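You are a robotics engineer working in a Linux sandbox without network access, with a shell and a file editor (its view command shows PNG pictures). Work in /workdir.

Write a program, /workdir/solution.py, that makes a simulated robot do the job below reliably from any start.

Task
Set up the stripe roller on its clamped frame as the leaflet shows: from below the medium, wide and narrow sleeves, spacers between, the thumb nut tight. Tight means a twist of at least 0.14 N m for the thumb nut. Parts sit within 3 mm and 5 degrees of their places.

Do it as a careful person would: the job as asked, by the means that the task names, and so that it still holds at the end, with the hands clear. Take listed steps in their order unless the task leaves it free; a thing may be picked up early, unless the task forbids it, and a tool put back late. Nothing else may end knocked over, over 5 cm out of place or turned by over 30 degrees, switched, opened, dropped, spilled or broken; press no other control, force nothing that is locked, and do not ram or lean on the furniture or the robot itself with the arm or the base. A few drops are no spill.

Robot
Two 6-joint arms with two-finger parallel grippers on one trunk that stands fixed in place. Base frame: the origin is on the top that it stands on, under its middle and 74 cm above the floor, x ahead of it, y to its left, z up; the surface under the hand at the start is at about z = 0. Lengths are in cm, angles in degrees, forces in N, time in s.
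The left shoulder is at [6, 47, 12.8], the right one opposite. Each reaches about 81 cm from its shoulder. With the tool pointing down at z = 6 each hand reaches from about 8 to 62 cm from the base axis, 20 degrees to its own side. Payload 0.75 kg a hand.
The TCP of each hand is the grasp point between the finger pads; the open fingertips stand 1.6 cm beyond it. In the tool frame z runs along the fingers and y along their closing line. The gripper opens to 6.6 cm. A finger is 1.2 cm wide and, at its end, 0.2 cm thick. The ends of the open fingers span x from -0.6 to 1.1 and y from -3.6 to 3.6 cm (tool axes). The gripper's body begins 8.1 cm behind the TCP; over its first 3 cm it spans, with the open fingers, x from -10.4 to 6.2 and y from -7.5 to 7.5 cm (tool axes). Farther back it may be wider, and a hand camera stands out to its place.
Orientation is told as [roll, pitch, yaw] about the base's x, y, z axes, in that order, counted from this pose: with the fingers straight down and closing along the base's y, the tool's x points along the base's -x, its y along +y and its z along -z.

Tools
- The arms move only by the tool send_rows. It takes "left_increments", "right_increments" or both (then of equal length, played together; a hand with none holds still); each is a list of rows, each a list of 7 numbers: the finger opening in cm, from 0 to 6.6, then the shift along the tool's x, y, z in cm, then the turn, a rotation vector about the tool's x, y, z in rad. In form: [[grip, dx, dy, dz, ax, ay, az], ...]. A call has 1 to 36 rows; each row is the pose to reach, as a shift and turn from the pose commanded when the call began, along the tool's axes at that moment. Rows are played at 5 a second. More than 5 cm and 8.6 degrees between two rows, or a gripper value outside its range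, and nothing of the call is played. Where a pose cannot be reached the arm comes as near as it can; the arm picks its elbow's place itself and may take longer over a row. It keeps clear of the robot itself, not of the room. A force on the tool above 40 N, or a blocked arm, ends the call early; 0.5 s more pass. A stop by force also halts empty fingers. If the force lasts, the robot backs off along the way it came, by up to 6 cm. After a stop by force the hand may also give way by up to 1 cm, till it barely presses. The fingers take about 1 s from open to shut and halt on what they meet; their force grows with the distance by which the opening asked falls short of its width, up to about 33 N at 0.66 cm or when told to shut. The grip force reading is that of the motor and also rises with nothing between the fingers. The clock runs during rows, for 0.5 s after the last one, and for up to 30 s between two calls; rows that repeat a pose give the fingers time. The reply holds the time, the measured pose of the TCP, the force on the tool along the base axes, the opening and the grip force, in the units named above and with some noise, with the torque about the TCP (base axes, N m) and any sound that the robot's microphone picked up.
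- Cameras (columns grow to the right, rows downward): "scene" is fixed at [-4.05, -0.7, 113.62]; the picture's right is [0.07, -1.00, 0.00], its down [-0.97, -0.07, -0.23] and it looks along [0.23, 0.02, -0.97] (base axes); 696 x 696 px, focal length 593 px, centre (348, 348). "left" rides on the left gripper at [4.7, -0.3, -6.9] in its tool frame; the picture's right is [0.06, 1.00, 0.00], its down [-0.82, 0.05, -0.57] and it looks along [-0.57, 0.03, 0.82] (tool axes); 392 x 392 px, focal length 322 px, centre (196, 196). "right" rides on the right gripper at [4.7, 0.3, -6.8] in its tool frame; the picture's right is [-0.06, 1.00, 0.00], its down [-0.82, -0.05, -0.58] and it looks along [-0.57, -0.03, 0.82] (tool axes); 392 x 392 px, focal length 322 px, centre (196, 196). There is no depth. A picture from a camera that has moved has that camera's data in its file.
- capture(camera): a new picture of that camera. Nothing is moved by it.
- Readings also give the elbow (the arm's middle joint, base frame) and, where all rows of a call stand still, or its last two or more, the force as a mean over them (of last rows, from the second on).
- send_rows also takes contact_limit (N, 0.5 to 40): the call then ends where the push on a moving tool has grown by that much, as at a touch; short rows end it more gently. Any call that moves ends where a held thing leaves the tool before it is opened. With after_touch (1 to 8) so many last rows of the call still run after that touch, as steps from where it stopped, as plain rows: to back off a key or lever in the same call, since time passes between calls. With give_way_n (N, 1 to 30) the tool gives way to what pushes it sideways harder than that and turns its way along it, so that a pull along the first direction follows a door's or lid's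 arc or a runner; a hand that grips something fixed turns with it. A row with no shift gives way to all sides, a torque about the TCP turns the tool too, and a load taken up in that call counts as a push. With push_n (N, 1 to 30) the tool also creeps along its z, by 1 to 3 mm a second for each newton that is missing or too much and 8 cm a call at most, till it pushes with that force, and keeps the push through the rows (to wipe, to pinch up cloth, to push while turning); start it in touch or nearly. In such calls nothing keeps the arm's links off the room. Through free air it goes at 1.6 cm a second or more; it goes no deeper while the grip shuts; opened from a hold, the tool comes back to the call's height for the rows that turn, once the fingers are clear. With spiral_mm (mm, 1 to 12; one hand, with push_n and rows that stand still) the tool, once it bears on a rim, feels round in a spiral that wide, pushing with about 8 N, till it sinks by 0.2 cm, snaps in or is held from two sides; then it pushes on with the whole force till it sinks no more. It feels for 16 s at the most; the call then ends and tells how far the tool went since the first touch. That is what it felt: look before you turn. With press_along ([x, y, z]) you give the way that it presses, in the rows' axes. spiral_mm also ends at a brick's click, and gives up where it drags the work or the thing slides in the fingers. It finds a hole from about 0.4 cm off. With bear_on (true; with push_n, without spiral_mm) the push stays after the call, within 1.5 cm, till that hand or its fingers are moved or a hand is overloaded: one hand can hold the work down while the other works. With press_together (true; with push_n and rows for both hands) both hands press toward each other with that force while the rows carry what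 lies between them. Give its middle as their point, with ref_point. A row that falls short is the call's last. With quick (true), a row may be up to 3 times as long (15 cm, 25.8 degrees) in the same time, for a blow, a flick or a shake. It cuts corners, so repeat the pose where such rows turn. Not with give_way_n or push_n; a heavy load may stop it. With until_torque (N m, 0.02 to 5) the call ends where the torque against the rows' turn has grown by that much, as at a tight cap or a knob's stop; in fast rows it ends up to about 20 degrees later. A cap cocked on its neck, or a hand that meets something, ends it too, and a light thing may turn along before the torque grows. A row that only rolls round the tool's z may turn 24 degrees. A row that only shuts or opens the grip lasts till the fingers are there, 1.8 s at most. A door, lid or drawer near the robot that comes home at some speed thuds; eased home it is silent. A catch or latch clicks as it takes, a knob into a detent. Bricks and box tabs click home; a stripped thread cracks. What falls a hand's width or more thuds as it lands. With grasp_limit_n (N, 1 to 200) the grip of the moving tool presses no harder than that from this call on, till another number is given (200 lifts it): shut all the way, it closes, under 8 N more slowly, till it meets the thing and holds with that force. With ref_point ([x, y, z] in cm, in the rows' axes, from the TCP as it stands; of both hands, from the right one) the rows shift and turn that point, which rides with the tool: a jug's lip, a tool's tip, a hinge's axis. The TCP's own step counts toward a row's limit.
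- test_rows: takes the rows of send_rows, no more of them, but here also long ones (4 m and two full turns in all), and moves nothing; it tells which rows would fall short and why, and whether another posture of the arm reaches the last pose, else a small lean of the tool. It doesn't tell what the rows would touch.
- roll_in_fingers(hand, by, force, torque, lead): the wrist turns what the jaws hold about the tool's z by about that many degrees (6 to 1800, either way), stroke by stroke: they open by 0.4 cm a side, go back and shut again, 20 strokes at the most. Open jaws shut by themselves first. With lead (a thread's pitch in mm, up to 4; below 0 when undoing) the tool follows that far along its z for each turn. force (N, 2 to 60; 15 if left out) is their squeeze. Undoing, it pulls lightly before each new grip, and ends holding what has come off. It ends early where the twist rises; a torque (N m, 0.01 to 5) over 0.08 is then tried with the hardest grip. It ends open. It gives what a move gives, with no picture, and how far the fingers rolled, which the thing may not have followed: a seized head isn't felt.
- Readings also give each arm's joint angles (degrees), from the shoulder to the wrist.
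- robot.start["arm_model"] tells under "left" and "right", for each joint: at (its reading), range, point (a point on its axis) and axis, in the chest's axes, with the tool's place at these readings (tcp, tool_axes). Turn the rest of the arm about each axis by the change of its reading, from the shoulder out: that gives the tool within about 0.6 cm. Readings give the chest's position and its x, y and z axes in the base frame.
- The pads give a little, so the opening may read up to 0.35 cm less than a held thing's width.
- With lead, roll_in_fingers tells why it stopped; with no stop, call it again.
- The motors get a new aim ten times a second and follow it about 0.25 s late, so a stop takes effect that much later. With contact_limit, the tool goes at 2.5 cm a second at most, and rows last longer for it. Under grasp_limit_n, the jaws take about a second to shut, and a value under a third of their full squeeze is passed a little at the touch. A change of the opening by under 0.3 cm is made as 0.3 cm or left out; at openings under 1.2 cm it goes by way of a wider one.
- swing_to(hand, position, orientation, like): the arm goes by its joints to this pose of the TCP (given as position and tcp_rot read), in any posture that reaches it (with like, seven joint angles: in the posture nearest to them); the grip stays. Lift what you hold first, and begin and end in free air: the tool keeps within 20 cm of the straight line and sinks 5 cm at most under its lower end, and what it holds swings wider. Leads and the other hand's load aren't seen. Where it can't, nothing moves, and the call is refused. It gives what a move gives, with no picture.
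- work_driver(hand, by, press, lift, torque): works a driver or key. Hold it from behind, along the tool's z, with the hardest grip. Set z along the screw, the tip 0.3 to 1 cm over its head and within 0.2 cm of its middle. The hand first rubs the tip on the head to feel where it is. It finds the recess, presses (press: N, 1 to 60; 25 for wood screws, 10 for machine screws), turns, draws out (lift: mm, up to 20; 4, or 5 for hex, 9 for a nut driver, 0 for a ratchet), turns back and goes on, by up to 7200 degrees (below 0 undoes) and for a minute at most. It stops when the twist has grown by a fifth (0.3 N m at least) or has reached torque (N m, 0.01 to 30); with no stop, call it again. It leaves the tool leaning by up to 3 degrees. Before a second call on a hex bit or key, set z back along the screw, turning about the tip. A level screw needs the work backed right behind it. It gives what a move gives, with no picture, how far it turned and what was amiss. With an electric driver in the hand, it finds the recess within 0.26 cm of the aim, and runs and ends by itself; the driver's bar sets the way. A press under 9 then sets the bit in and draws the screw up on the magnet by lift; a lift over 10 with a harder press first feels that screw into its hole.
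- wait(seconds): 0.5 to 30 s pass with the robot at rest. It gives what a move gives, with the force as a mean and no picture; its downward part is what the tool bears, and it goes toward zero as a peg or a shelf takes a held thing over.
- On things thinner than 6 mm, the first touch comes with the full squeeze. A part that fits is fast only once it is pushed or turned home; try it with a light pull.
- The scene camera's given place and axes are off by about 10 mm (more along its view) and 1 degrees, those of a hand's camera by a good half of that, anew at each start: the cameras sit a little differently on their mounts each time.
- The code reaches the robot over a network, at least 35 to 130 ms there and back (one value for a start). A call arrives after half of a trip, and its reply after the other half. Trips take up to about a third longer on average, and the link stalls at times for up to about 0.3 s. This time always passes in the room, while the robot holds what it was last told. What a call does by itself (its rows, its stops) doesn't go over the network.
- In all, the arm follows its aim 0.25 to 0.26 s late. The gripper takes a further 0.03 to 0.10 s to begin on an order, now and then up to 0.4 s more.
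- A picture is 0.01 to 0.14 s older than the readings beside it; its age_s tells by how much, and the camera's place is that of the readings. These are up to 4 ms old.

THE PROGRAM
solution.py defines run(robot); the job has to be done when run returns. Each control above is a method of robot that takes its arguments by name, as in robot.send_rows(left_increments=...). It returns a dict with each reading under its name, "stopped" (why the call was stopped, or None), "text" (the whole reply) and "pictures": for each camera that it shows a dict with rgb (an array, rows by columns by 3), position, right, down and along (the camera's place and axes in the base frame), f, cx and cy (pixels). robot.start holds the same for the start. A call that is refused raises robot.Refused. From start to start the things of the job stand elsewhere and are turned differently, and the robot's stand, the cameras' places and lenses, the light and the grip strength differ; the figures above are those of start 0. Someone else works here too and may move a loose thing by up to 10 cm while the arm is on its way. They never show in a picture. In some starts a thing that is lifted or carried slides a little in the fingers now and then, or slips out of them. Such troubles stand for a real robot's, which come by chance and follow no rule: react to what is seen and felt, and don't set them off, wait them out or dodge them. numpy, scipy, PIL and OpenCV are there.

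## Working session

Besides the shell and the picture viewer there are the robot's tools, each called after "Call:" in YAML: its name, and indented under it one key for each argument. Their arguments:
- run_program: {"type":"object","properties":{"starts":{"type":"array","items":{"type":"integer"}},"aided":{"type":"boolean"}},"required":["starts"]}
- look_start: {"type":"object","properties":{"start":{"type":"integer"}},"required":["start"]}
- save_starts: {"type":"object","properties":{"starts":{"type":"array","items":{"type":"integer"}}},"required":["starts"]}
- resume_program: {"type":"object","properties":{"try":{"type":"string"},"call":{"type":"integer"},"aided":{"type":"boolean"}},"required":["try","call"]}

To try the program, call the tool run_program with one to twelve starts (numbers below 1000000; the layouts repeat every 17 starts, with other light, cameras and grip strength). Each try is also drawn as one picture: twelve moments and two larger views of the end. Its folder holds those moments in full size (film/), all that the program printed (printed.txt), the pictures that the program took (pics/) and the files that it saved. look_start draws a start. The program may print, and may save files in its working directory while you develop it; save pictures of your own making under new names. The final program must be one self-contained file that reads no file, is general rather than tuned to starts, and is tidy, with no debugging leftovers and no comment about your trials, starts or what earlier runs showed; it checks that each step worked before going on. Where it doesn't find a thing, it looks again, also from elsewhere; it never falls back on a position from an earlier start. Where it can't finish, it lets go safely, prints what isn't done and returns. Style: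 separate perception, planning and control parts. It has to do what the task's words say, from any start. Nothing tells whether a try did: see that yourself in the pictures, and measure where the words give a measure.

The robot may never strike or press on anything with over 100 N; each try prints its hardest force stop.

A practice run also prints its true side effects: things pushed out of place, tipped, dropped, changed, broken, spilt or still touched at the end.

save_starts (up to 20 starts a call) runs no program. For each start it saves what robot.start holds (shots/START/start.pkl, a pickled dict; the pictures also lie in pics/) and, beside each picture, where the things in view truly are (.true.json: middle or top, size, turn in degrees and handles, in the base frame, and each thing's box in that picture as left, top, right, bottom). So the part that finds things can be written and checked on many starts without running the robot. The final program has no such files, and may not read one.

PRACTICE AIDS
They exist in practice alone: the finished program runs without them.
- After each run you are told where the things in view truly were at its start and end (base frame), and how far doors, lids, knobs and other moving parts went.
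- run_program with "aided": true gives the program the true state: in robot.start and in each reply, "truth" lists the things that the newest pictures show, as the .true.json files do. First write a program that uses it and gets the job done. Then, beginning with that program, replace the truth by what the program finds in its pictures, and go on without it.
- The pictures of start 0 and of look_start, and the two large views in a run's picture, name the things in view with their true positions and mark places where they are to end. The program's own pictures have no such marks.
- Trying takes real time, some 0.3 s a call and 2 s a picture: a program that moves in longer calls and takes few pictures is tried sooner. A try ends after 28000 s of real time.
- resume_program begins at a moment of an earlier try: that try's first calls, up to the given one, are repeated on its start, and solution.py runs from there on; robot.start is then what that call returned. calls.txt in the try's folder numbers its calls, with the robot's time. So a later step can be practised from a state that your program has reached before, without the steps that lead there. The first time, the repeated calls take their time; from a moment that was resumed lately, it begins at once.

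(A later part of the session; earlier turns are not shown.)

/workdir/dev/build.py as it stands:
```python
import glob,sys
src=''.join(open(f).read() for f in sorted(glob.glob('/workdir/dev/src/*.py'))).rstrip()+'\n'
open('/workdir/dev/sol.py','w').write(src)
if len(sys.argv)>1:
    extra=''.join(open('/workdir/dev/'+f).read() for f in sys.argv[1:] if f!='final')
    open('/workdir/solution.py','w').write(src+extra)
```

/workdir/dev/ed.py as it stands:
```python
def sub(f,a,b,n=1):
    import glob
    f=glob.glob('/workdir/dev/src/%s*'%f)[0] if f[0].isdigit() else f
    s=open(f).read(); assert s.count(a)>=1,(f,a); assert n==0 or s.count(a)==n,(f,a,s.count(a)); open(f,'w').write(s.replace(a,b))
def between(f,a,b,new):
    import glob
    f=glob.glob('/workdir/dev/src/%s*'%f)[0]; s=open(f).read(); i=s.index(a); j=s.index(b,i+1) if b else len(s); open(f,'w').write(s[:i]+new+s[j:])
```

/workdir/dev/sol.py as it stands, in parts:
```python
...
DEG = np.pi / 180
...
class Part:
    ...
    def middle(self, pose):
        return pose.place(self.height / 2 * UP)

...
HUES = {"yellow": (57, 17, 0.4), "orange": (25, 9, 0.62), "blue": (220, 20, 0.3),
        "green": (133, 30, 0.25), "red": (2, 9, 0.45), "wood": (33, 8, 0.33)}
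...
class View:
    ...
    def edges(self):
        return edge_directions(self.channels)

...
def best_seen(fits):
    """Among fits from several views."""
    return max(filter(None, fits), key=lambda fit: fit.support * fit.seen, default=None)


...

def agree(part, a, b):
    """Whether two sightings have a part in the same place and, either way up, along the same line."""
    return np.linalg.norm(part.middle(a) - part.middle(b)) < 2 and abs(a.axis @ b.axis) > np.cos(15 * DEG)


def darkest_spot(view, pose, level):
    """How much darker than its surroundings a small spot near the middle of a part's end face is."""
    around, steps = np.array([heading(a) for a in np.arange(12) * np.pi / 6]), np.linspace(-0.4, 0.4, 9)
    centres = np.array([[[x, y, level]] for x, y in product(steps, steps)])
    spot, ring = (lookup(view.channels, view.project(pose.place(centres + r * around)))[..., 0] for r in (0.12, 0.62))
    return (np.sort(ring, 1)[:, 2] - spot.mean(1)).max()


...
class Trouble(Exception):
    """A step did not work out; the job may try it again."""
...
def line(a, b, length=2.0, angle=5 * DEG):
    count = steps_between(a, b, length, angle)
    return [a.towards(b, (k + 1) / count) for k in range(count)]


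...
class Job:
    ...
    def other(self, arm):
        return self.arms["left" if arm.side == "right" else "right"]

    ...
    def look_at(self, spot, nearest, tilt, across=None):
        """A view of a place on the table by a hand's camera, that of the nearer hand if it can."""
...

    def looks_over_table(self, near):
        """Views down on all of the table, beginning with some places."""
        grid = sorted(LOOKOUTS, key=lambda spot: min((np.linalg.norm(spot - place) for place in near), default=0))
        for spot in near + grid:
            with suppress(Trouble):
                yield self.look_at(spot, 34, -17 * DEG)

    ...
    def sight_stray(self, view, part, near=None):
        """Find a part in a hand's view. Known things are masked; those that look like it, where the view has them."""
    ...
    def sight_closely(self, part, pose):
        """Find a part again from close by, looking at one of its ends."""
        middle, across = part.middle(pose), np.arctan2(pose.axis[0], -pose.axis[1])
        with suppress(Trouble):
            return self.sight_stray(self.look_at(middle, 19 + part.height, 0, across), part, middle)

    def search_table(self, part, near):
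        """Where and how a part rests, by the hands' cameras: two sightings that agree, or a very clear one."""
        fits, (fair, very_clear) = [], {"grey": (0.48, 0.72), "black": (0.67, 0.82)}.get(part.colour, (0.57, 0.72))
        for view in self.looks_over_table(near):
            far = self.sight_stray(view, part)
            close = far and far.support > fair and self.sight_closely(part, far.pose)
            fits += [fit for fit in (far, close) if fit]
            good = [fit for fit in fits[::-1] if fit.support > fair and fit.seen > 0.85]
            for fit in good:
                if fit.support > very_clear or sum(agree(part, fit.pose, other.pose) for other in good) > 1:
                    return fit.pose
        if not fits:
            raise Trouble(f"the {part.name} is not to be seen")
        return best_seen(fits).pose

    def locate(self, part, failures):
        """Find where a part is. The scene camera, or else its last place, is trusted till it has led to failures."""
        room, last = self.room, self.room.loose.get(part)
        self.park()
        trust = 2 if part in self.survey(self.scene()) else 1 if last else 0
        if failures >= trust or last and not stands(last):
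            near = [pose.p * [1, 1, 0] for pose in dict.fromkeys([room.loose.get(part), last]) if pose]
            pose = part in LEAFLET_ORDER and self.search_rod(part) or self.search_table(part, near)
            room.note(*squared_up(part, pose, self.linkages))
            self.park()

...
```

View /workdir/dev/s.png

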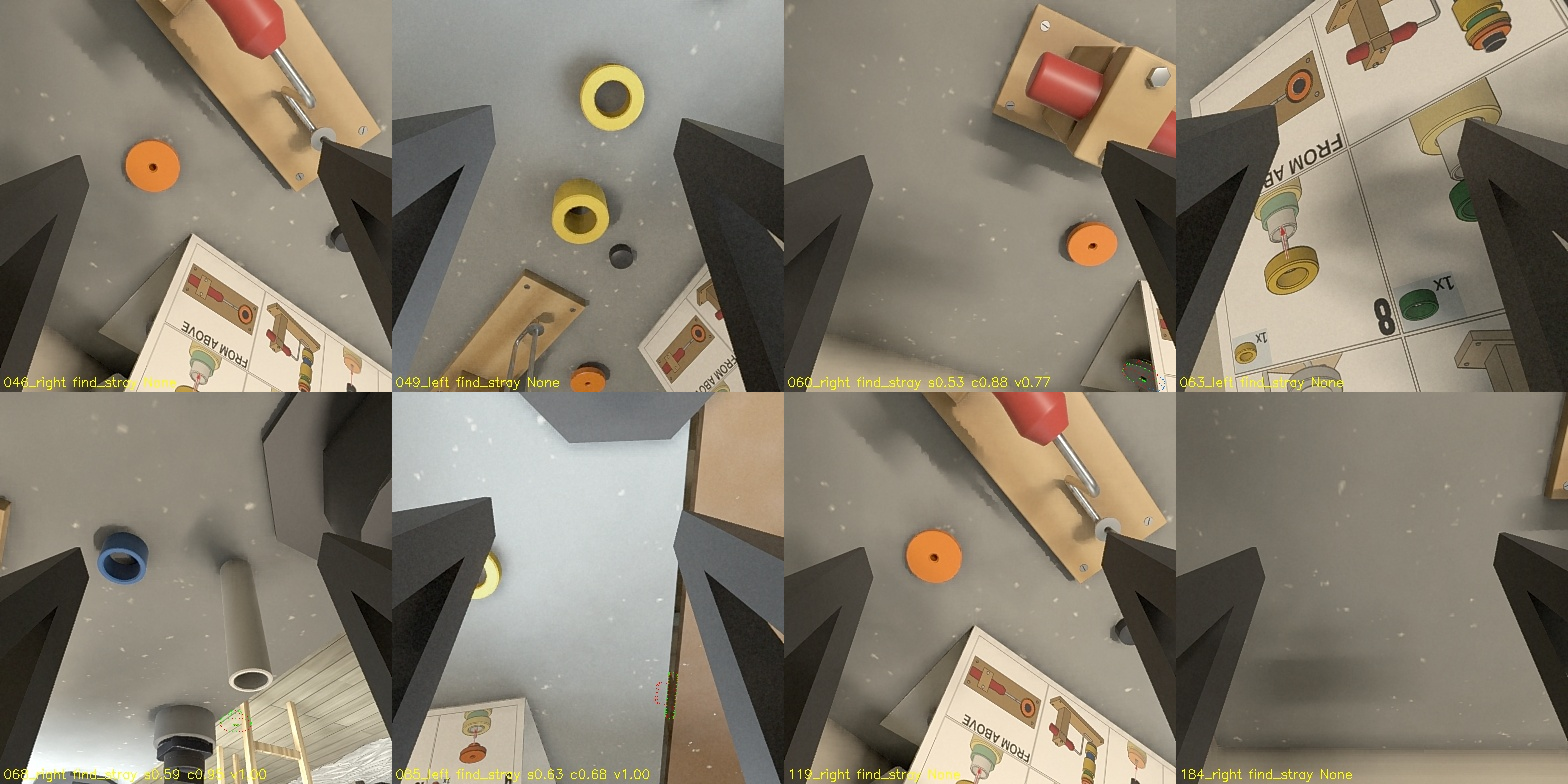

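```bash
cd /workdir/dev; cat > e.py <<'E'
from ed import *
between('70','    def search_table(self, part, near):','    def locate(','''    def search_table(self, part, near, attempt=0):
        """Where and how a part rests, by the hands' cameras: two sightings that agree, or a very clear one.

        Failing that, the best sighting will do if the part has a colour that tells it from shadows and edges.
        """
        fits, (fair, very_clear) = [], {"grey": (0.48, 0.72), "black": (0.67, 0.82)}.get(part.colour, (0.57, 0.72))
        for view in self.looks_over_table(near, (-17, -5)[attempt % 2] * DEG):
            far = self.sight_stray(view, part)
            close = far and far.support > fair and self.sight_closely(part, far.pose)
            fits += [fit for fit in (far, close) if fit and fit.support > fair]
            for fit in fits[::-1]:
                if fit.support > very_clear and fit.seen > 0.85 or sum(agree(part, fit, other) for other in fits) > 1:
                    return fit.pose
        if not fits or part.colour not in HUES:
            raise Trouble(f"the {part.name} is not to be seen")
        return best_seen(fits).pose

''')
between('40','def agree(part, a, b):','def darkest_spot(','''def agree(part, one, other):
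    """Whether two fits have a part in the same place and, either way up, along the same line."""
    a, b = one.pose, other.pose
    return np.linalg.norm(part.middle(a) - part.middle(b)) < 2 and abs(a.axis @ b.axis) > np.cos(15 * DEG)


''')
sub('70','def looks_over_table(self, near):','def looks_over_table(self, near, tilt=-17 * DEG):')
sub('70','yield self.look_at(spot, 34, -17 * DEG)','yield self.look_at(spot, 34, tilt)')
sub('70','or self.search_table(part, near)','or self.search_table(part, near, max(0, failures - 1))')
E
python3 e.py; python3 build.py dbg.py ex3.py; python3 lint.py
```

```text
unused top []
unused methods []
unknown attrs {'__dict__'}
long [2035] lines 2429
```

Call:
run_program:
  starts: [120,121,122,123,124,125,126,127,128,129]
  aided: true

```text
start 120: the program ran to its end; ended at 1037 s after 657 calls; force stops 0; side effects: none; picture: runs/042_start120/film.png
truly, at the start (base frame, cm): grey end cap middle [12.7, 7.0, 1.1], turned 139.0 degrees; orange end cap middle [19.2, -8.8, 1.1], turned -143.0 degrees; core tube middle [41.4, -28.4, 6.0], turned -50.0 degrees; medium roller sleeve middle [15.3, 21.2, 1.3], turned -85.0 degrees; blue spacer middle [19.9, -21.7, 1.2], turned -16.0 degrees; wide roller sleeve middle [31.9, 22.2, 2.1], turned 97.0 degrees; green spacer middle [21.4, -37.8, 0.7], turned -17.0 degrees; narrow roller sleeve middle [30.7, 38.2, 0.7], turned -64.0 degrees; thumb nut middle [32.5, 10.8, 0.8], turned -135.0 degrees; red tester pot middle [22.5, 70.0, 1.5], turned -85.0 degrees; leaflet middle [51.8, 19.6, 13.3], turned -82.0 degrees; blue tester pot middle [12.5, 71.0, 1.5], turned -110.0 degrees
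truly, at the end (base frame, cm): grey end cap middle [30.5, -2.0, 5.3], turned -174.0 degrees; orange end cap middle [30.5, -2.0, 17.0], turned -141.0 degrees; medium roller sleeve middle [30.4, -1.9, 6.3], turned -27.0 degrees; blue spacer middle [30.4, -2.0, 8.8], turned 63.0 degrees; wide roller sleeve middle [30.5, -1.9, 12.1], turned 103.0 degrees; green spacer middle [30.5, -1.9, 14.9], turned 125.0 degrees; narrow roller sleeve middle [30.5, -1.9, 16.3], turned -58.0 degrees; thumb nut middle [30.5, -2.0, 18.9], turned 177.0 degrees; leaflet middle [51.8, 19.6, 13.3], turned -82.0 degrees; red tester pot middle [22.5, 70.0, 1.5], turned -85.0 degrees; blue tester pot middle [12.5, 71.0, 1.5], turned -110.0 degrees
[99] >PERCH core tube from [30. -1.  6.] [([31.1, -2.2, 12.2], 3)]
[101] Trying again: injected
[108] >search_rod core tube (array([30.4, -1.5,  6.7]), array([0.03, 0.01, 1.  ])) truth [([31.1, -2.2, 12.2], 3)]
[246] Trying again: injected seat doubt blue spacer
[253] >search_rod blue spacer (array([30.2, -1.8,  7.7]), array([-0.01, -0.01,  1.  ])) truth [([30.4, -2.0, 8.8], 0)]
[272]    SOUND[272] ['heard: thud']
[274] >DROP wide sleeve from [28. 17. 12.] [([28.3, 21.0, 2.1], 0)]
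[276] Trying again: injected
[287] >search_table wide sleeve (array([28.2, 20.7,  0. ]), array([-0.  ,  0.01,  1.  ])) truth [([28.3, 21.0, 2.1], 0)]
[375]    SOUND[375] ['heard: thud']
[377] >DROP narrow sleeve from [29. 11. 19.] [([31.0, 16.0, 0.7], 0)]
[378] Trying again: injected
[389] >search_table narrow sleeve (array([31. , 15.9,  0.1]), array([-0.02, -0.  ,  1.  ])) truth [([31.0, 16.0, 0.7], 0)]
[530] Trying again: injected nut trouble
[537] >search_rod thumb nut (array([30.2, -1.7, 18.7]), array([-0.  ,  0.02,  1.  ])) truth [([30.5, -2.0, 19.3], 0)]
[655] Done: all parts are on the rod and the thumb nut is tight.
[657] END calls 657 real 929

start 121: the program ran to its end; ended at 1099 s after 658 calls; force stops 0; side effects: none; picture: runs/042_start121/film.png
truly, at the start (base frame, cm): orange end cap middle [47.4, -13.4, 1.1], turned 17.0 degrees; core tube middle [27.0, -32.1, 6.0], turned -84.0 degrees; medium roller sleeve middle [25.2, 20.9, 1.3], turned 91.0 degrees; blue spacer middle [18.1, -12.6, 1.2], turned 151.0 degrees; wide roller sleeve middle [28.5, 11.2, 2.1], turned 171.0 degrees; green spacer middle [39.3, -41.4, 0.7], turned 25.0 degrees; narrow roller sleeve middle [36.3, 42.2, 0.7], turned 55.0 degrees; thumb nut middle [27.5, 1.8, 0.8], turned -63.0 degrees; leaflet middle [52.8, 23.7, 13.3], turned -91.0 degrees; red tester pot middle [27.5, 70.0, 1.5], turned -85.0 degrees
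truly, at the end (base frame, cm): grey end cap middle [35.5, -2.0, 5.3], turned 151.0 degrees; orange end cap middle [35.5, -2.0, 17.0], turned -15.0 degrees; core tube middle [35.5, -2.0, 11.1], turned -100.0 degrees; medium roller sleeve middle [35.5, -2.0, 6.4], turned 117.0 degrees; blue spacer middle [35.5, -2.0, 8.8], turned 170.0 degrees; wide roller sleeve middle [35.5, -2.0, 12.1], turned -151.0 degrees; green spacer middle [35.5, -2.1, 14.9], turned 131.0 degrees; narrow roller sleeve middle [37.9, 34.5, 0.7], turned 47.0 degrees; thumb nut middle [35.5, -2.0, 18.9], turned 44.0 degrees; leaflet middle [52.8, 23.7, 13.3], turned -91.0 degrees; red tester pot middle [27.5, 70.0, 1.5], turned -85.0 degrees
[28]    SOUND[28] ['heard: thud']
[30] Trying again: the left arm was stopped: stopped in row 12 (left hand): the held thing left the tool; the commanded pose is now the measured one
[45] >search_table grey end cap (array([31.4, 18.4,  0.1]), array([ 0.03, -0.02,  1.  ])) truth [([32.4, 18.5, 1.1], 0)]
[277] >DROP wide sleeve from [28. 11. 14.] [([29.1, 10.1, 2.1], 0)]
[279] Trying again: injected
[290] >search_table wide sleeve (array([27.9,  9.5,  0. ]), array([-0.  ,  0.01,  1.  ])) truth [([29.1, 10.1, 2.1], 0)]
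[372] >PERCH green spacer from [36. -2. 17.] [([36.1, -2.0, 17.1], 37)]
[374] Trying again: injected
[381] >search_rod green spacer (array([35.5, -2.2, 16.6]), array([ 0.62, -0.  ,  0.79])) truth [([36.1, -2.0, 17.1], 37)]
[432] Trying again: the left arm was stopped: stopped in row 10 (left hand): the held thing left the tool; the commanded pose is now the measured one
[438] >search_rod narrow sleeve (array([35. , -2.5, 15.3]), array([-0.09, -0.13,  0.99])) truth [([37.9, 34.5, 0.7], 0)]
[490]    SOUND[490] ['heard: thud']
[492] >DROP thumb nut from [ 30. -11.  34.] [([28.3, -10.4, 0.8], 0)]
[493] Trying again: injected
[504] >search_table thumb nut (array([ 28.8, -10.4,   0. ]), array([-0.01, -0.01,  1.  ])) truth [([28.3, -10.4, 0.8], 0)]
[606] Trying again: injected nut trouble
[613] >search_rod thumb nut (array([35.3, -2.1, 18.3]), array([-0.01, -0.01,  1.  ])) truth [([35.5, -2.0, 19.0], 0)]
[656] Done: all parts are on the rod and the thumb nut is tight.
[658] END calls 658 real 945

start 122: the program ran to its end; ended at 1154 s after 651 calls; force stops 0; side effects: none; picture: runs/042_start122/film.png
truly, at the start (base frame, cm): grey end cap middle [27.5, 7.0, 1.1], turned 141.0 degrees; orange end cap middle [13.1, 2.0, 1.1], turned 167.0 degrees; core tube middle [16.2, -16.5, 6.0], turned 148.0 degrees; medium roller sleeve middle [15.3, 10.2, 1.3], turned -88.0 degrees; blue spacer middle [23.4, -9.7, 1.2], turned -27.0 degrees; wide roller sleeve middle [35.7, 20.6, 2.1], turned -179.0 degrees; green spacer middle [31.6, -30.8, 0.7], turned -45.0 degrees; narrow roller sleeve middle [17.5, 23.3, 0.7], turned -136.0 degrees; thumb nut middle [28.1, 13.9, 0.8], turned 44.0 degrees; leaflet middle [53.2, 12.6, 13.3], turned -97.0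 degrees; right window middle [76.2, 55.3, 53.7], turned to 0.0 degrees (shut 0.0, open 40.0)
truly, at the end (base frame, cm): orange end cap middle [30.5, -2.0, 17.0], turned 147.0 degrees; medium roller sleeve middle [30.5, -2.0, 6.3], turned -127.0 degrees; blue spacer middle [30.5, -2.0, 8.8], turned 42.0 degrees; wide roller sleeve middle [30.5, -1.9, 12.1], turned 163.0 degrees; green spacer middle [30.5, -1.9, 14.9], turned -47.0 degrees; narrow roller sleeve middle [30.5, -1.9, 16.3], turned -107.0 degrees; thumb nut middle [30.5, -2.0, 18.9], turned 1.0 degrees; leaflet middle [53.2, 12.6, 13.3], turned -97.0 degrees
truly, parts that move: right window turns from 0 (shut) to 40 (open) degrees: 0 at the start, 0 to 0 on the way, 0 at the end
[21] >search_table orange end cap (array([14.1,  2.1,  0. ]), array([ 0.01, -0.01,  1.  ])) truth [([13.1, 2.0, 1.1], 0)]
[29] Trying again: the grey end cap is not where it was
[75] Trying again: injected seat doubt grey end cap
[82] >search_rod grey end cap (array([31.1, -1.8,  4.4]), array([-0.01,  0.02,  1.  ])) truth [([30.5, -2.0, 5.3], 0)]
[141]    SOUND[141] ['heard: thud']
[143] >DROP medium sleeve from [28.  1. 22.] [([23.4, 4.6, 1.3], 0)]
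[144] Trying again: injected
[155] >search_table medium sleeve (array([24.3,  4.4,  0. ]), array([-0.  ,  0.01,  1.  ])) truth [([23.4, 4.6, 1.3], 0)]
[285] >PERCH wide sleeve from [32. -2. 17.] [([31.2, -2.3, 18.4], 19)]
[287] Trying again: injected
[294] >search_rod wide sleeve (array([31. , -1.9, 16.5]), array([ 0.29, -0.14,  0.95])) truth [([31.2, -2.3, 18.4], 19)]
[432]    SOUND[432] ['heard: thud']
[434] >DROP orange end cap from [24.  0. 22.] [([19.0, 1.5, 1.1], 0)]
[435] Trying again: injected
[446] >search_table orange end cap (array([20.1,  1.5,  0. ]), array([ 0.02, -0.01,  1.  ])) truth [([19.0, 1.5, 1.1], 0)]
[548] Trying again: injected nut trouble
[555] >search_rod thumb nut (array([31.1, -1.8, 18.8]), array([-0.02, -0.03,  1.  ])) truth [([30.5, -2.0, 19.4], 0)]
[649] Done: all parts are on the rod and the thumb nut is tight.
[651] END calls 651 real 966

start 123: the program ran to its end; ended at 1098 s after 637 calls; force stops 0; side effects: none; picture: runs/042_start123/film.png
truly, at the start (base frame, cm): grey end cap middle [36.5, -15.6, 1.1], turned -7.0 degrees; orange end cap middle [5.9, -10.9, 1.1], turned 98.0 degrees; core tube middle [19.0, -35.8, 6.0], turned -124.0 degrees; medium roller sleeve middle [10.2, 14.1, 1.3], turned -117.0 degrees; blue spacer middle [15.8, -5.8, 1.2], turned -78.0 degrees; wide roller sleeve middle [21.4, 12.1, 2.1], turned -111.0 degrees; green spacer middle [18.6, -16.6, 0.7], turned 127.0 degrees; narrow roller sleeve middle [21.7, 32.4, 0.7], turned 13.0 degrees; thumb nut middle [33.1, 0.5, 0.8], turned -67.0 degrees; leaflet middle [47.0, 21.1, 13.3], turned -90.0 degrees; red tester pot middle [17.5, 70.0, 1.5], turned -85.0 degrees
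truly, at the end (base frame, cm): orange end cap middle [25.5, -2.0, 17.0], turned 44.0 degrees; medium roller sleeve middle [25.5, -2.0, 6.3], turned -136.0 degrees; blue spacer middle [25.5, -2.0, 8.8], turned -57.0 degrees; wide roller sleeve middle [25.5, -2.1, 12.1], turned -111.0 degrees; green spacer middle [25.5, -2.1, 14.9], turned -128.0 degrees; narrow roller sleeve middle [25.5, -2.0, 16.3], turned 33.0 degrees; thumb nut middle [25.5, -2.0, 18.9], turned -51.0 degrees; leaflet middle [47.0, 21.1, 13.3], turned -90.0 degrees; red tester pot middle [17.5, 70.0, 1.5], turned -85.0 degrees; right window middle [71.2, 55.3, 53.7], turned to 0.0 degrees (shut 0.0, open 40.0)
truly, parts that move: right window turns from 0 (shut) to 40 (open) degrees: 0 at the start, 0 to 0 on the way, 0 at the end
[97] >PERCH core tube from [26. -2.  6.] [([25.5, -2.0, 11.1], 0)]
[99] Trying again: injected
[106] >search_rod core tube (array([25.7, -2.3,  5.5]), array([-0.01, -0.01,  1.  ])) truth [([25.5, -2.0, 11.1], 0)]
[215]    SOUND[215] ['heard: thud']
[217] >DROP wide sleeve from [21. 12. 21.] [([19.0, 12.1, 2.1], 0)]
[218] Trying again: injected
[229] >search_table wide sleeve (array([18.6, 12.1,  0. ]), array([-0.01,  0.  ,  1.  ])) truth [([19.0, 12.1, 2.1], 0)]
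[288]    SOUND[288] ['heard: thud']
[289] Trying again: the right arm was stopped: stopped in row 10 (right hand): the held thing left the tool; the commanded pose is now the measured one
[300] >search_table green spacer (array([  7.7, -13.5,   1.3]), array([ 0.17, -0.65,  0.74])) truth [([6.8, -14.1, 1.9], 43)]
[349]    SOUND[349] ['heard: thud']
[351] >DROP narrow sleeve from [23. 26. 17.] [([22.6, 30.0, 0.7], 0)]
[353] Trying again: injected
[364] >search_table narrow sleeve (array([22.2, 29.9,  0.1]), array([-0.01,  0.01,  1.  ])) truth [([22.6, 30.0, 0.7], 0)]
[546] Trying again: injected nut trouble
[553] >search_rod thumb nut (array([25.8, -2.2, 18.3]), array([-0.07,  0.12,  0.99])) truth [([25.5, -2.0, 19.0], 0)]
[597] Trying again: injected seat doubt thumb nut
[603] >search_rod thumb nut (array([25.8, -2.2, 18.2]), array([-0.  , -0.01,  1.  ])) truth [([25.5, -2.0, 18.9], 0)]
[635] Done: all parts are on the rod and the thumb nut is tight.
[637] END calls 637 real 932

start 124: the program ran to its end; ended at 1110 s after 637 calls; force stops 0; side effects: none; picture: runs/042_start124/film.png
truly, at the start (base frame, cm): grey end cap middle [16.9, 8.2, 1.1], turned 59.0 degrees; orange end cap middle [11.9, -0.1, 1.1], turned -61.0 degrees; core tube middle [36.0, -23.8, 6.0], turned 80.0 degrees; medium roller sleeve middle [14.7, 16.6, 1.3], turned -78.0 degrees; blue spacer middle [11.1, -8.0, 1.2], turned 72.0 degrees; wide roller sleeve middle [28.5, 22.1, 2.1], turned -95.0 degrees; green spacer middle [22.0, -26.2, 0.7], turned 117.0 degrees; narrow roller sleeve middle [18.7, 32.4, 0.7], turned -171.0 degrees; thumb nut middle [27.3, 6.1, 0.8], turned 154.0 degrees; leaflet middle [43.3, 12.9, 13.3], turned -91.0 degrees; right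 window middle [71.2, 55.3, 53.7], turned to 0.0 degrees (shut 0.0, open 40.0)
truly, at the end (base frame, cm): orange end cap middle [25.5, -2.0, 17.0], turned -5.0 degrees; medium roller sleeve middle [25.6, -2.1, 6.3], turned -2.0 degrees; blue spacer middle [25.6, -2.1, 8.8], turned 88.0 degrees; wide roller sleeve middle [25.6, -2.0, 12.1], turned -97.0 degrees; green spacer middle [25.5, -2.1, 14.9], turned 91.0 degrees; narrow roller sleeve middle [25.5, -2.0, 16.3], turned 111.0 degrees; thumb nut middle [25.5, -2.0, 18.9], turned 122.0 degrees; leaflet middle [43.3, 12.9, 13.3], turned -91.0 degrees; right window middle [71.2, 55.3, 53.7], turned to 0.0 degrees (shut 0.0, open 40.0)
truly, parts that move: right window turns from 0 (shut) to 40 (open) degrees: 0 at the start, 0 to 0 on the way, 0 at the end
[108] Trying again: injected seat doubt core tube
[115] >search_rod core tube (array([25.3, -1.8,  5.4]), array([-0.02,  0.03,  1.  ])) truth [([25.6, -2.0, 11.1], 0)]
[132]    SOUND[132] ['heard: thud']
[134] >DROP medium sleeve from [24. -1. 22.] [([23.0, 5.5, 1.3], 0)]
[135] Trying again: injected
[146] >search_table medium sleeve (array([22.8,  5.2,  0. ]), array([-0.01,  0.  ,  1.  ])) truth [([23.0, 5.5, 1.3], 0)]
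[258] >PERCH wide sleeve from [26. -2. 17.] [([26.3, -2.2, 18.5], 20)]
[260] Trying again: injected
[267] >search_rod wide sleeve (array([25.2, -1.9, 16.5]), array([ 0.33, -0.1 ,  0.94])) truth [([26.3, -2.2, 18.5], 21)]
[356]    SOUND[356] ['heard: thud']
[359] >DROP narrow sleeve from [27.  9. 22.] [([24.6, 20.0, 0.7], 0)]
[360] Trying again: injected
[371] >search_table narrow sleeve (array([24.6, 19.8,  0.1]), array([-0.02, -0.01,  1.  ])) truth [([24.6, 20.0, 0.7], 0)]
[382]    SOUND[382] ['heard: thud']
[384] Trying again: the left arm was stopped: stopped in row 8 (left hand): the held thing left the tool; the commanded pose is now the measured one
[395] >search_table narrow sleeve (array([25. , 19.9,  0.1]), array([-0.02,  0.01,  1.  ])) truth [([25.0, 20.2, 0.7], 0)]
[543] Trying again: injected nut trouble
[550] >search_rod thumb nut (array([25.3, -2. , 18.8]), array([-0.01, -0.01,  1.  ])) truth [([25.5, -2.0, 19.4], 0)]
[635] Done: all parts are on the rod and the thumb nut is tight.
[637] END calls 637 real 1006

start 125: the program ran to its end; ended at 1163 s after 683 calls; force stops 0; side effects: none; picture: runs/042_start125/film.png
truly, at the start (base frame, cm): grey end cap middle [16.8, 28.6, 1.1], turned -28.0 degrees; orange end cap middle [25.6, 7.7, 1.1], turned -18.0 degrees; core tube middle [42.0, -14.8, 6.0], turned 162.0 degrees; medium roller sleeve middle [16.7, 17.7, 1.3], turned 13.0 degrees; blue spacer middle [26.7, -6.5, 1.2], turned 105.0 degrees; wide roller sleeve middle [37.5, 22.3, 2.1], turned 16.0 degrees; green spacer middle [20.5, -36.3, 0.7], turned -44.0 degrees; narrow roller sleeve middle [29.1, 37.8, 0.7], turned -145.0 degrees; thumb nut middle [33.5, 4.1, 0.8], turned -16.0 degrees; leaflet middle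 [55.1, 13.7, 13.3], turned -85.0 degrees
truly, at the end (base frame, cm): orange end cap middle [35.5, -1.9, 17.0], turned -21.0 degrees; medium roller sleeve middle [35.5, -2.0, 6.3], turned 1.0 degrees; blue spacer middle [35.5, -1.9, 8.8], turned 22.0 degrees; wide roller sleeve middle [35.6, -1.9, 12.1], turned 28.0 degrees; green spacer middle [35.5, -1.9, 14.9], turned 77.0 degrees; narrow roller sleeve middle [35.5, -1.9, 16.3], turned 146.0 degrees; thumb nut middle [35.5, -2.0, 18.9], turned -55.0 degrees; red tester pot middle [27.5, 70.0, 1.5], turned -85.0 degrees; leaflet middle [55.1, 13.7, 13.3], turned -85.0 degrees
[56] Trying again: injected seat doubt grey end cap
[63] >search_rod grey end cap (array([35.4, -1.5,  4.4]), array([-0.01,  0.  ,  1.  ])) truth [([35.5, -2.0, 5.3], 0)]
[111] >PERCH core tube from [35. -1.  6.] [([35.6, -2.0, 11.1], 0)]
[113] Trying again: injected
[120] >search_rod core tube (array([35.2, -1.8,  5.5]), array([-0.01, -0.01,  1.  ])) truth [([35.6, -2.0, 11.1], 0)]
[139] >DROP medium sleeve from [21. 15. 10.] [([17.5, 16.7, 1.3], 0)]
[141] Trying again: injected
[152] >search_table medium sleeve (array([17.6, 16.8,  0. ]), array([-0.01,  0.01,  1.  ])) truth [([17.5, 16.7, 1.3], 0)]
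[207]    SOUND[207] ['heard: thud']
[210] >DROP blue spacer from [32. -5. 22.] [([26.8, 3.1, 2.1], 90)]
[211] Trying again: injected
[227] >search_table blue spacer (array([25.9,  3.1,  2.1]), array([ 1.  , -0.04, -0.01])) truth [([26.8, 3.1, 2.1], 90)]
[267] Trying again: the left arm was stopped: stopped in row 4 (left hand): the held thing left the tool; the commanded pose is now the measured one
[278] >search_table blue spacer (array([18.2, -3.6,  0. ]), array([-0.01,  0.  ,  1.  ])) truth []
[590] Trying again: injected nut trouble
[597] >search_rod thumb nut (array([35.3, -1.5, 18.5]), array([-0.01, -0.03,  1.  ])) truth [([35.5, -2.0, 19.2], 0)]
[681] Done: all parts are on the rod and the thumb nut is tight.
[683] END calls 683 real 1063

start 126: the program ran to its end; ended at 1069 s after 602 calls; force stops 0; side effects: none; picture: runs/042_start126/film.png
truly, at the start (base frame, cm): grey end cap middle [11.8, -14.8, 1.1], turned 8.0 degrees; orange end cap middle [47.7, -13.0, 1.1], turned 51.0 degrees; core tube middle [10.9, -31.6, 6.0], turned 26.0 degrees; medium roller sleeve middle [26.9, 18.8, 1.3], turned 160.0 degrees; blue spacer middle [21.1, -28.7, 1.2], turned -125.0 degrees; wide roller sleeve middle [31.1, 8.0, 2.1], turned -59.0 degrees; green spacer middle [22.1, -45.9, 0.7], turned 128.0 degrees; narrow roller sleeve middle [27.6, 32.4, 0.7], turned -43.0 degrees; thumb nut middle [39.1, 5.2, 0.8], turned -95.0 degrees; leaflet middle [57.1, 16.6, 13.3], turned -81.0 degrees
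truly, at the end (base frame, cm): orange end cap middle [35.5, -7.0, 17.0], turned 120.0 degrees; medium roller sleeve middle [35.5, -7.0, 6.3], turned 120.0 degrees; blue spacer middle [35.6, -7.0, 8.8], turned 168.0 degrees; wide roller sleeve middle [35.5, -7.0, 12.1], turned -50.0 degrees; green spacer middle [35.5, -7.0, 14.9], turned -50.0 degrees; narrow roller sleeve middle [35.5, -6.9, 16.3], turned -9.0 degrees; thumb nut middle [35.5, -7.0, 18.9], turned -144.0 degrees; leaflet middle [57.1, 16.6, 13.3], turned -81.0 degrees
[64] Trying again: injected seat doubt grey end cap
[71] >search_rod grey end cap (array([35.2, -7.1,  4.3]), array([0.  , 0.02, 1.  ])) truth [([35.5, -6.9, 5.3], 0)]
[116] >PERCH core tube from [35. -8.  7.] [([35.5, -7.0, 11.1], 0)]
[118] Trying again: injected
[125] >search_rod core tube (array([35. , -7.4,  5.5]), array([-0.01, -0.01,  1.  ])) truth [([35.5, -7.0, 11.1], 0)]
[193]    SOUND[193] ['heard: thud']
[195] >DROP blue spacer from [ 21. -29.  14.] [([20.9, -28.6, 1.2], 0)]
[197] Trying again: injected
[203] >search_rod blue spacer (array([35.9, -6.2, 15.8]), array([0.43, 0.1 , 0.9 ])) truth [([20.9, -28.6, 1.2], 0)]
[208] Trying again: the blue spacer is not where it was
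[219] >search_table blue spacer (array([ 20.4, -28.8,   0. ]), array([-0.,  0.,  1.])) truth [([20.9, -28.6, 1.2], 0)]
[402]    SOUND[402] ['heard: thud']
[404] >DROP orange end cap from [38. -8. 22.] [([49.9, -6.4, 1.3], 20)]
[405] Trying again: injected
[416] >search_table orange end cap (array([49.6, -6.4,  0.3]), array([-0.3 , -0.13,  0.94])) truth [([49.9, -6.4, 1.3], 20)]
[544] Trying again: injected nut trouble
[551] >search_rod thumb nut (array([35.2, -7.2, 18.4]), array([-0.03, -0.04,  1.  ])) truth [([35.5, -7.0, 19.1], 0)]
[600] Done: all parts are on the rod and the thumb nut is tight.
[602] END calls 602 real 910

start 127: the program ran to its end; ended at 1070 s after 609 calls; force stops 0; side effects: none; picture: runs/042_start127/film.png
truly, at the start (base frame, cm): grey end cap middle [13.0, 0.8, 1.1], turned 101.0 degrees; orange end cap middle [41.8, -30.0, 1.1], turned -53.0 degrees; core tube middle [36.6, -1.0, 6.0], turned 70.0 degrees; medium roller sleeve middle [31.9, 22.3, 1.3], turned -77.0 degrees; blue spacer middle [23.4, -24.3, 1.2], turned 146.0 degrees; wide roller sleeve middle [22.8, 12.3, 2.1], turned -60.0 degrees; green spacer middle [11.9, -31.3, 0.7], turned 127.0 degrees; narrow roller sleeve middle [19.7, 32.8, 0.7], turned 139.0 degrees; thumb nut middle [31.1, 13.7, 0.8], turned -141.0 degrees; leaflet middle [50.9, 28.5, 13.3], turned -97.0 degrees
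truly, at the end (base frame, cm): grey end cap middle [30.5, -2.0, 5.3], turned 60.0 degrees; orange end cap middle [30.6, -2.0, 17.0], turned 112.0 degrees; medium roller sleeve middle [30.6, -2.0, 6.3], turned -57.0 degrees; blue spacer middle [30.6, -2.0, 8.8], turned -133.0 degrees; wide roller sleeve middle [30.6, -1.9, 12.1], turned 115.0 degrees; green spacer middle [30.6, -1.9, 14.9], turned -129.0 degrees; narrow roller sleeve middle [30.6, -1.9, 16.3], turned -138.0 degrees; thumb nut middle [30.5, -2.0, 18.9], turned 169.0 degrees; leaflet middle [50.9, 28.5, 13.3], turned -97.0 degrees
[21] Trying again: the grey end cap is not where it was
[53]    SOUND[53] ['heard: thud']
[54] >PERCH grey end cap from [30. -1. 19.] [([30.5, -2.0, 5.3], 0)]
[55] Trying again: injected
[62] >search_rod grey end cap (array([30.7, -1.5,  4.4]), array([-0.01,  0.01,  1.  ])) truth [([30.5, -2.0, 5.3], 0)]
[212] Trying again: injected seat doubt blue spacer
[219] >search_rod blue spacer (array([30.8, -1.6,  7.7]), array([-0.03, -0.01,  1.  ])) truth [([30.6, -2.0, 8.8], 0)]
[234]    SOUND[234] ['heard: thud']
[236] >DROP wide sleeve from [30. -2. 22.] [([26.5, 5.0, 2.8], 163)]
[237] Trying again: injected
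[249] >search_table wide sleeve (array([27. ,  4.6,  0.8]), array([-0.03,  0.3 ,  0.95])) truth [([26.5, 5.0, 2.8], 163)]
[374]    SOUND[374] ['heard: thud']
[376] >DROP orange end cap from [35. -7. 21.] [([42.7, -16.6, 1.1], 180)]
[377] Trying again: injected
[388] >search_table orange end cap (array([ 42.5, -15.9,   2.2]), array([ 0.03, -0.01, -1.  ])) truth [([42.7, -16.6, 1.1], 180)]
[419] >search_table upturned orange end cap (array([10.7,  8.7,  2.1]), array([ 0.01, -0.02, -1.  ])) truth [([10.2, 8.7, 1.1], 0)]
[531] Trying again: injected nut trouble
[538] >search_rod thumb nut (array([30.7, -1.5, 18.7]), array([-0.02, -0.01,  1.  ])) truth [([30.5, -2.0, 19.3], 0)]
[607] Done: all parts are on the rod and the thumb nut is tight.
[609] END calls 609 real 946

start 128: the program ran to its end; ended at 1016 s after 629 calls; force stops 0; side effects: none; picture: runs/042_start128/film.png
truly, at the start (base frame, cm): grey end cap middle [24.0, 12.7, 1.1], turned -98.0 degrees; orange end cap middle [12.9, -24.7, 1.1], turned 115.0 degrees; core tube middle [19.1, -14.2, 6.0], turned 56.0 degrees; medium roller sleeve middle [24.1, 22.4, 1.3], turned -115.0 degrees; blue spacer middle [24.3, -27.7, 1.2], turned -40.0 degrees; wide roller sleeve middle [40.6, 17.2, 2.1], turned 32.0 degrees; green spacer middle [36.4, -39.7, 0.7], turned 108.0 degrees; narrow roller sleeve middle [20.5, 31.5, 0.7], turned -156.0 degrees; thumb nut middle [39.1, 5.0, 0.8], turned -78.0 degrees
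truly, at the end (base frame, cm): grey end cap middle [35.5, -2.0, 5.3], turned -83.0 degrees; orange end cap middle [35.5, -2.0, 17.0], turned 32.0 degrees; medium roller sleeve middle [35.5, -2.0, 6.3], turned -81.0 degrees; blue spacer middle [35.5, -2.0, 8.8], turned -90.0 degrees; wide roller sleeve middle [35.5, -2.0, 12.1], turned 7.0 degrees; green spacer middle [35.5, -2.0, 14.9], turned -178.0 degrees; narrow roller sleeve middle [35.5, -2.0, 16.3], turned 171.0 degrees; thumb nut middle [35.5, -2.0, 18.9], turned -109.0 degrees; leaflet middle [60.0, 20.5, 13.3], turned -86.0 degrees
[26]    SOUND[26] ['heard: thud']
[28] >DROP grey end cap from [24. 13. 15.] [([22.3, 9.4, 1.1], 0)]
[30] Trying again: injected
[41] >search_table grey end cap (array([22.8,  9.6,  0. ]), array([-0.  , -0.01,  1.  ])) truth [([22.3, 9.4, 1.1], 0)]
[211] >PERCH blue spacer from [37. -2. 17.] [([36.3, -1.7, 17.5], 36)]
[213] Trying again: injected
[220] >search_rod blue spacer (array([36.3, -1.9, 16.6]), array([0.56, 0.18, 0.81])) truth [([36.3, -1.7, 17.5], 36)]
[279]    SOUND[279] ['heard: thud']
[281] >DROP wide sleeve from [40. 10. 21.] [([41.4, 14.8, 2.1], 0)]
[282] Trying again: injected
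[293] >search_table wide sleeve (array([41.7, 15. ,  0. ]), array([-0.01, -0.01,  1.  ])) truth [([41.4, 14.8, 2.1], 0)]
[375] Trying again: injected seat doubt green spacer
[382] >search_rod green spacer (array([36.1, -2.1, 14.3]), array([-0.01,  0.  ,  1.  ])) truth [([35.5, -2.0, 14.9], 0)]
[547] Trying again: injected nut trouble
[554] >search_rod thumb nut (array([36.1, -2. , 18.5]), array([ 0.  , -0.01,  1.  ])) truth [([35.5, -2.0, 19.3], 0)]
[627] Done: all parts are on the rod and the thumb nut is tight.
[629] END calls 629 real 944

start 129: the program ran to its end; ended at 995 s after 616 calls; force stops 0; side effects: none; picture: runs/042_start129/film.png
truly, at the start (base frame, cm): grey end cap middle [23.5, -5.8, 1.1], turned -139.0 degrees; orange end cap middle [29.0, -41.4, 1.1], turned 97.0 degrees; core tube middle [42.7, -30.1, 6.0], turned -121.0 degrees; medium roller sleeve middle [25.6, 11.4, 1.3], turned -113.0 degrees; blue spacer middle [28.0, -20.9, 1.2], turned -10.0 degrees; wide roller sleeve middle [35.8, 14.8, 2.1], turned -110.0 degrees; green spacer middle [18.8, -29.0, 0.7], turned -19.0 degrees; narrow roller sleeve middle [27.4, 30.3, 0.7], turned 78.0 degrees; thumb nut middle [31.1, 4.1, 0.8], turned -128.0 degrees
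truly, at the end (base frame, cm): orange end cap middle [35.5, -7.0, 17.0], turned 70.0 degrees; medium roller sleeve middle [35.5, -7.1, 6.3], turned -132.0 degrees; blue spacer middle [35.4, -7.0, 8.8], turned 45.0 degrees; wide roller sleeve middle [35.4, -7.1, 12.1], turned -87.0 degrees; green spacer middle [35.4, -7.1, 14.9], turned -90.0 degrees; narrow roller sleeve middle [35.5, -7.0, 16.3], turned 106.0 degrees; thumb nut middle [35.5, -7.0, 18.9], turned -140.0 degrees; red tester pot middle [27.5, 65.0, 1.5], turned -85.0 degrees; leaflet middle [58.4, 11.2, 13.3], turned -99.0 degrees
[125]    SOUND[125] ['heard: thud']
[127] >DROP medium sleeve from [26. 11. 22.] [([25.0, 11.3, 1.3], 0)]
[128] Trying again: injected
[140] >search_table medium sleeve (array([25.4, 11.2,  0. ]), array([-0.  ,  0.01,  1.  ])) truth [([25.0, 11.3, 1.3], 0)]
[277] >PERCH wide sleeve from [36. -7. 17.] [([35.5, -7.0, 12.1], 0)]
[279] Trying again: injected
[286] >search_rod wide sleeve (array([35.6, -6.5, 10.2]), array([-0.  ,  0.01,  1.  ])) truth [([35.5, -7.0, 12.1], 0)]
[323] Trying again: injected seat doubt green spacer
[330] >search_rod green spacer (array([35.6, -6.6, 14.3]), array([0.  , 0.01, 1.  ])) truth [([35.4, -7.1, 14.9], 0)]
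[399]    SOUND[399] ['heard: thud']
[401] >DROP orange end cap from [ 29. -15.  21.] [([15.7, 3.4, 1.1], 180)]
[402] Trying again: injected
[413] >search_table orange end cap (array([15.9,  3.2,  2.1]), array([-0.01, -0.02, -1.  ])) truth [([15.7, 3.4, 1.1], 180)]
[441] >search_table upturned orange end cap (array([13.7, 14.3,  2.2]), array([-0.58,  0.23, -0.78])) truth [([13.0, 14.8, 1.4], 38)]
[528] Trying again: injected nut trouble
[535] >search_rod thumb nut (array([35.8, -6.6, 18.8]), array([-0.  ,  0.02,  1.  ])) truth [([35.5, -7.0, 19.4], 0)]
[614] Done: all parts are on the rod and the thumb nut is tight.
[616] END calls 616 real 881
```

```bash
cd /workdir/dev; ls; wc -l src/*; ./lg 042_start121 425 442
```

```text
__pycache__
a.txt
b.txt
base0.py
build.py
cal1.py
cal2.py
cal3.py
cal4.py
cal5.py
cams0.pkl
col.py
crop.py
dbg.py
dims.py
e.py
ed.py
ex1.py
ex2.py
ex3.py
ex4.py
fit0.py
fit1.py
fm.py
fs.py
leaf.png
lf.py
lg
lint.py
load.py
ls.py
m0.png
m1.png
m1.py
m2.py
m3.py
m4.py
m5.py
m6.py
mont.py
mounts.pkl
n1.py
n2.py
r1.py
r2.py
r3.py
resume.py
rw.py
s.png
s1.png
sc.py
sheet.py
sol.py
src
src_024
src_029
src_035
src_039
st.py
sv.py
sw.py
sw2.py
sw3.py
t1.py
t10.py
t11.py
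t12.py
t13.py
t14.py
t15.py
t16.py
t17.py
t18.py
t19.py
t2.py
t20.py
t20_1.txt
t20_2.txt
t20_3.txt
t21.py
t22.py
t23.py
t23.txt
t23b.txt
t24.py
t25.py
t3.py
t4.py
t5.py
t6.py
t7.py
t8.py
t9.py
viz.py
zoom.py
   117 src/10_geometry.py
   142 src/20_things.py
   431 src/30_vision.py
   256 src/40_survey.py
   613 src/50_planning.py
   240 src/60_arm.py
   630 src/70_job.py
  2429 total
 mv[425] l n4 settle err [-0.04 -0.12 0.03] [ 0. -0. 0.1] lead [-0.26 0.22 -0.19] F [0.4 0.2 1.4] w 6.60
 st[425] l calls 1 miss [-0.04 -0.12 0.03] askew 0.5 bend 135
 fit 426_left sight_part s0.81 c0.98 v1.00 d [-0.02 -0.05 -0.08] tilt [ 0.18 -0.43] 0.1s
 learn left [-1.18 -0.47 -0.09 0.37 1.08 -3.14] left tilt [ 0.18 -0.32] pos [35.73 41.94 0.03]
 grip[427] left 0.0 -> 5.4 33.1
 mv[428] l n4 lift err [0.31 0.07 0.29] [ 0.3 -1.2 -0.2] lead [0.38 0.34 0.71] F [-1.1 0.6 -1.5] w 5.40
 fit 429_left sight_load s0.86 c0.98 v0.88 d [-0.04 -0.02 0.06] tilt [-0.82 -0.16] 0.6s
== put_on call 429 sim 666 real 629
 [430] send_rows stopped=stopped in row 10 (left hand): the held thing left the tool; the commanded pose is now the measured one | []
 mv[430] l n25 travel err [ 3.99 32.04 -11.13] [ 0.3 -0.6 13.2] lead [0. 0. 0.] F [-1.9 1.1 -0.4] w 0.74
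== clear_hand call 430 sim 669 real 630
 grip[431] left 4.6 -> 4.58 0.1
 mv[432] l n4 _ err [0.27 0.68 0.15] [ 0.9 -0.6 0.9] lead [0.27 0.16 0.75] F [ 0.5 0.3 -1.4] w 4.58
Trying again: the left arm was stopped: stopped in row 10 (left hand): the held thing left the tool; the commanded pose is now the measured one
 mv[433] l n10 travel err [ 0.07 0.09 -0.17] [0. 0.5 0.7] lead [0.2 0.25 0.22] F [-1.1 0.4 -1.9] w 4.58
== survey call 434 sim 674 real 633
 room [35.31 -2.12 -0. ] {'orange': [47.3, -14.2], 'thumb': [27.4, 1.9], 'narrow': [38.6, 34.7]}
== search_rod call 434 sim 674 real 634
 mv[435] l n20 travel err [ 0.09 0.24 -0.15] [ 0.9 -0.6 0.4] lead [-0.14 -0.52 0.36] F [-2. 1.4 -1.2] w 4.58
 fit 436_left fit_with_care s0.75 c0.86 v0.91 d [ 0.14 0.01 -0.1 ] tilt [ 0.21 -0.15] 1.0s
 learn left [-1.23 -0.46 -0.09 0.36 1.02 -2.91] left tilt [ 0.12 -0.14] pos [33.93 -2.67 0.03]
 fit 436_left find_on_rod None 1.8s [([37.9, 34.5, 0.7], 0)]
SEAT narrow sleeve None [([37.9, 34.5, 0.7], 0)]
 mv[437] r n18 travel err [-0.16 0.22 -0.55] [-1.1 0.5 0. ] lead [0.23 0.32 0.52] F [-0.4 -0.3 -0.9] w 5.27
 fit 438_right fit_with_care s0.82 c0.77 v0.77 d [ 0.25 -0.19 -0.08] tilt [0.17 0.54] 0.8s
 learn right [-0.32 0.26 0.1 0.49 -0.9 3.59] left tilt [0.14 0.32] pos [36.1 -2.32 0.03]
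 fit 438_right find_on_rod s0.59 c0.14 v1.00 (array([35.67, -2.66, 15.19]), array([-0.09, -0.12, 0.99])) 2.6s [([37.9, 34.5, 0.7], 0)]
SEAT narrow sleeve [-0.33 -0.42 -0.41] [([37.9, 34.5, 0.7], 0)]
>search_rod narrow sleeve (array([35. , -2.5, 15.3]), array([-0.09, -0.13, 0.99])) truth [([37.9, 34.5, 0.7], 0)]
 mv[439] l n20 travel err [ 0.04 -0.14 0.14] [-1. -0.4 -0.1] lead [0.32 0.14 0.23] F [-1.4 -0.5 -1.2] w 4.58
 mv[440] r n18 travel err [-0.13 -0.12 -0.17] [ 0.3 -0. 0.5] lead [ 0.46 -0.29 0.69] F [-1.3 0.2 -1.6] w 5.27
== survey call 441 sim 696 real 648
 room [35.31 -2.12 -0. ] {'orange': [47.2, -14.2], 'thumb': [27.4, 1.9]}
PLAN orange end cap plan_part ('right', 28, 88, 56, None, None)
== pick call 441 sim 696 real 652
 mv[442] r n18 travel err [-0.07 0.21 -0.03] [-0.7 -0.2 -0.3] lead [0.42 0.25 0.44] F [-2.8 -1.4 -0.5] w 6.58
```

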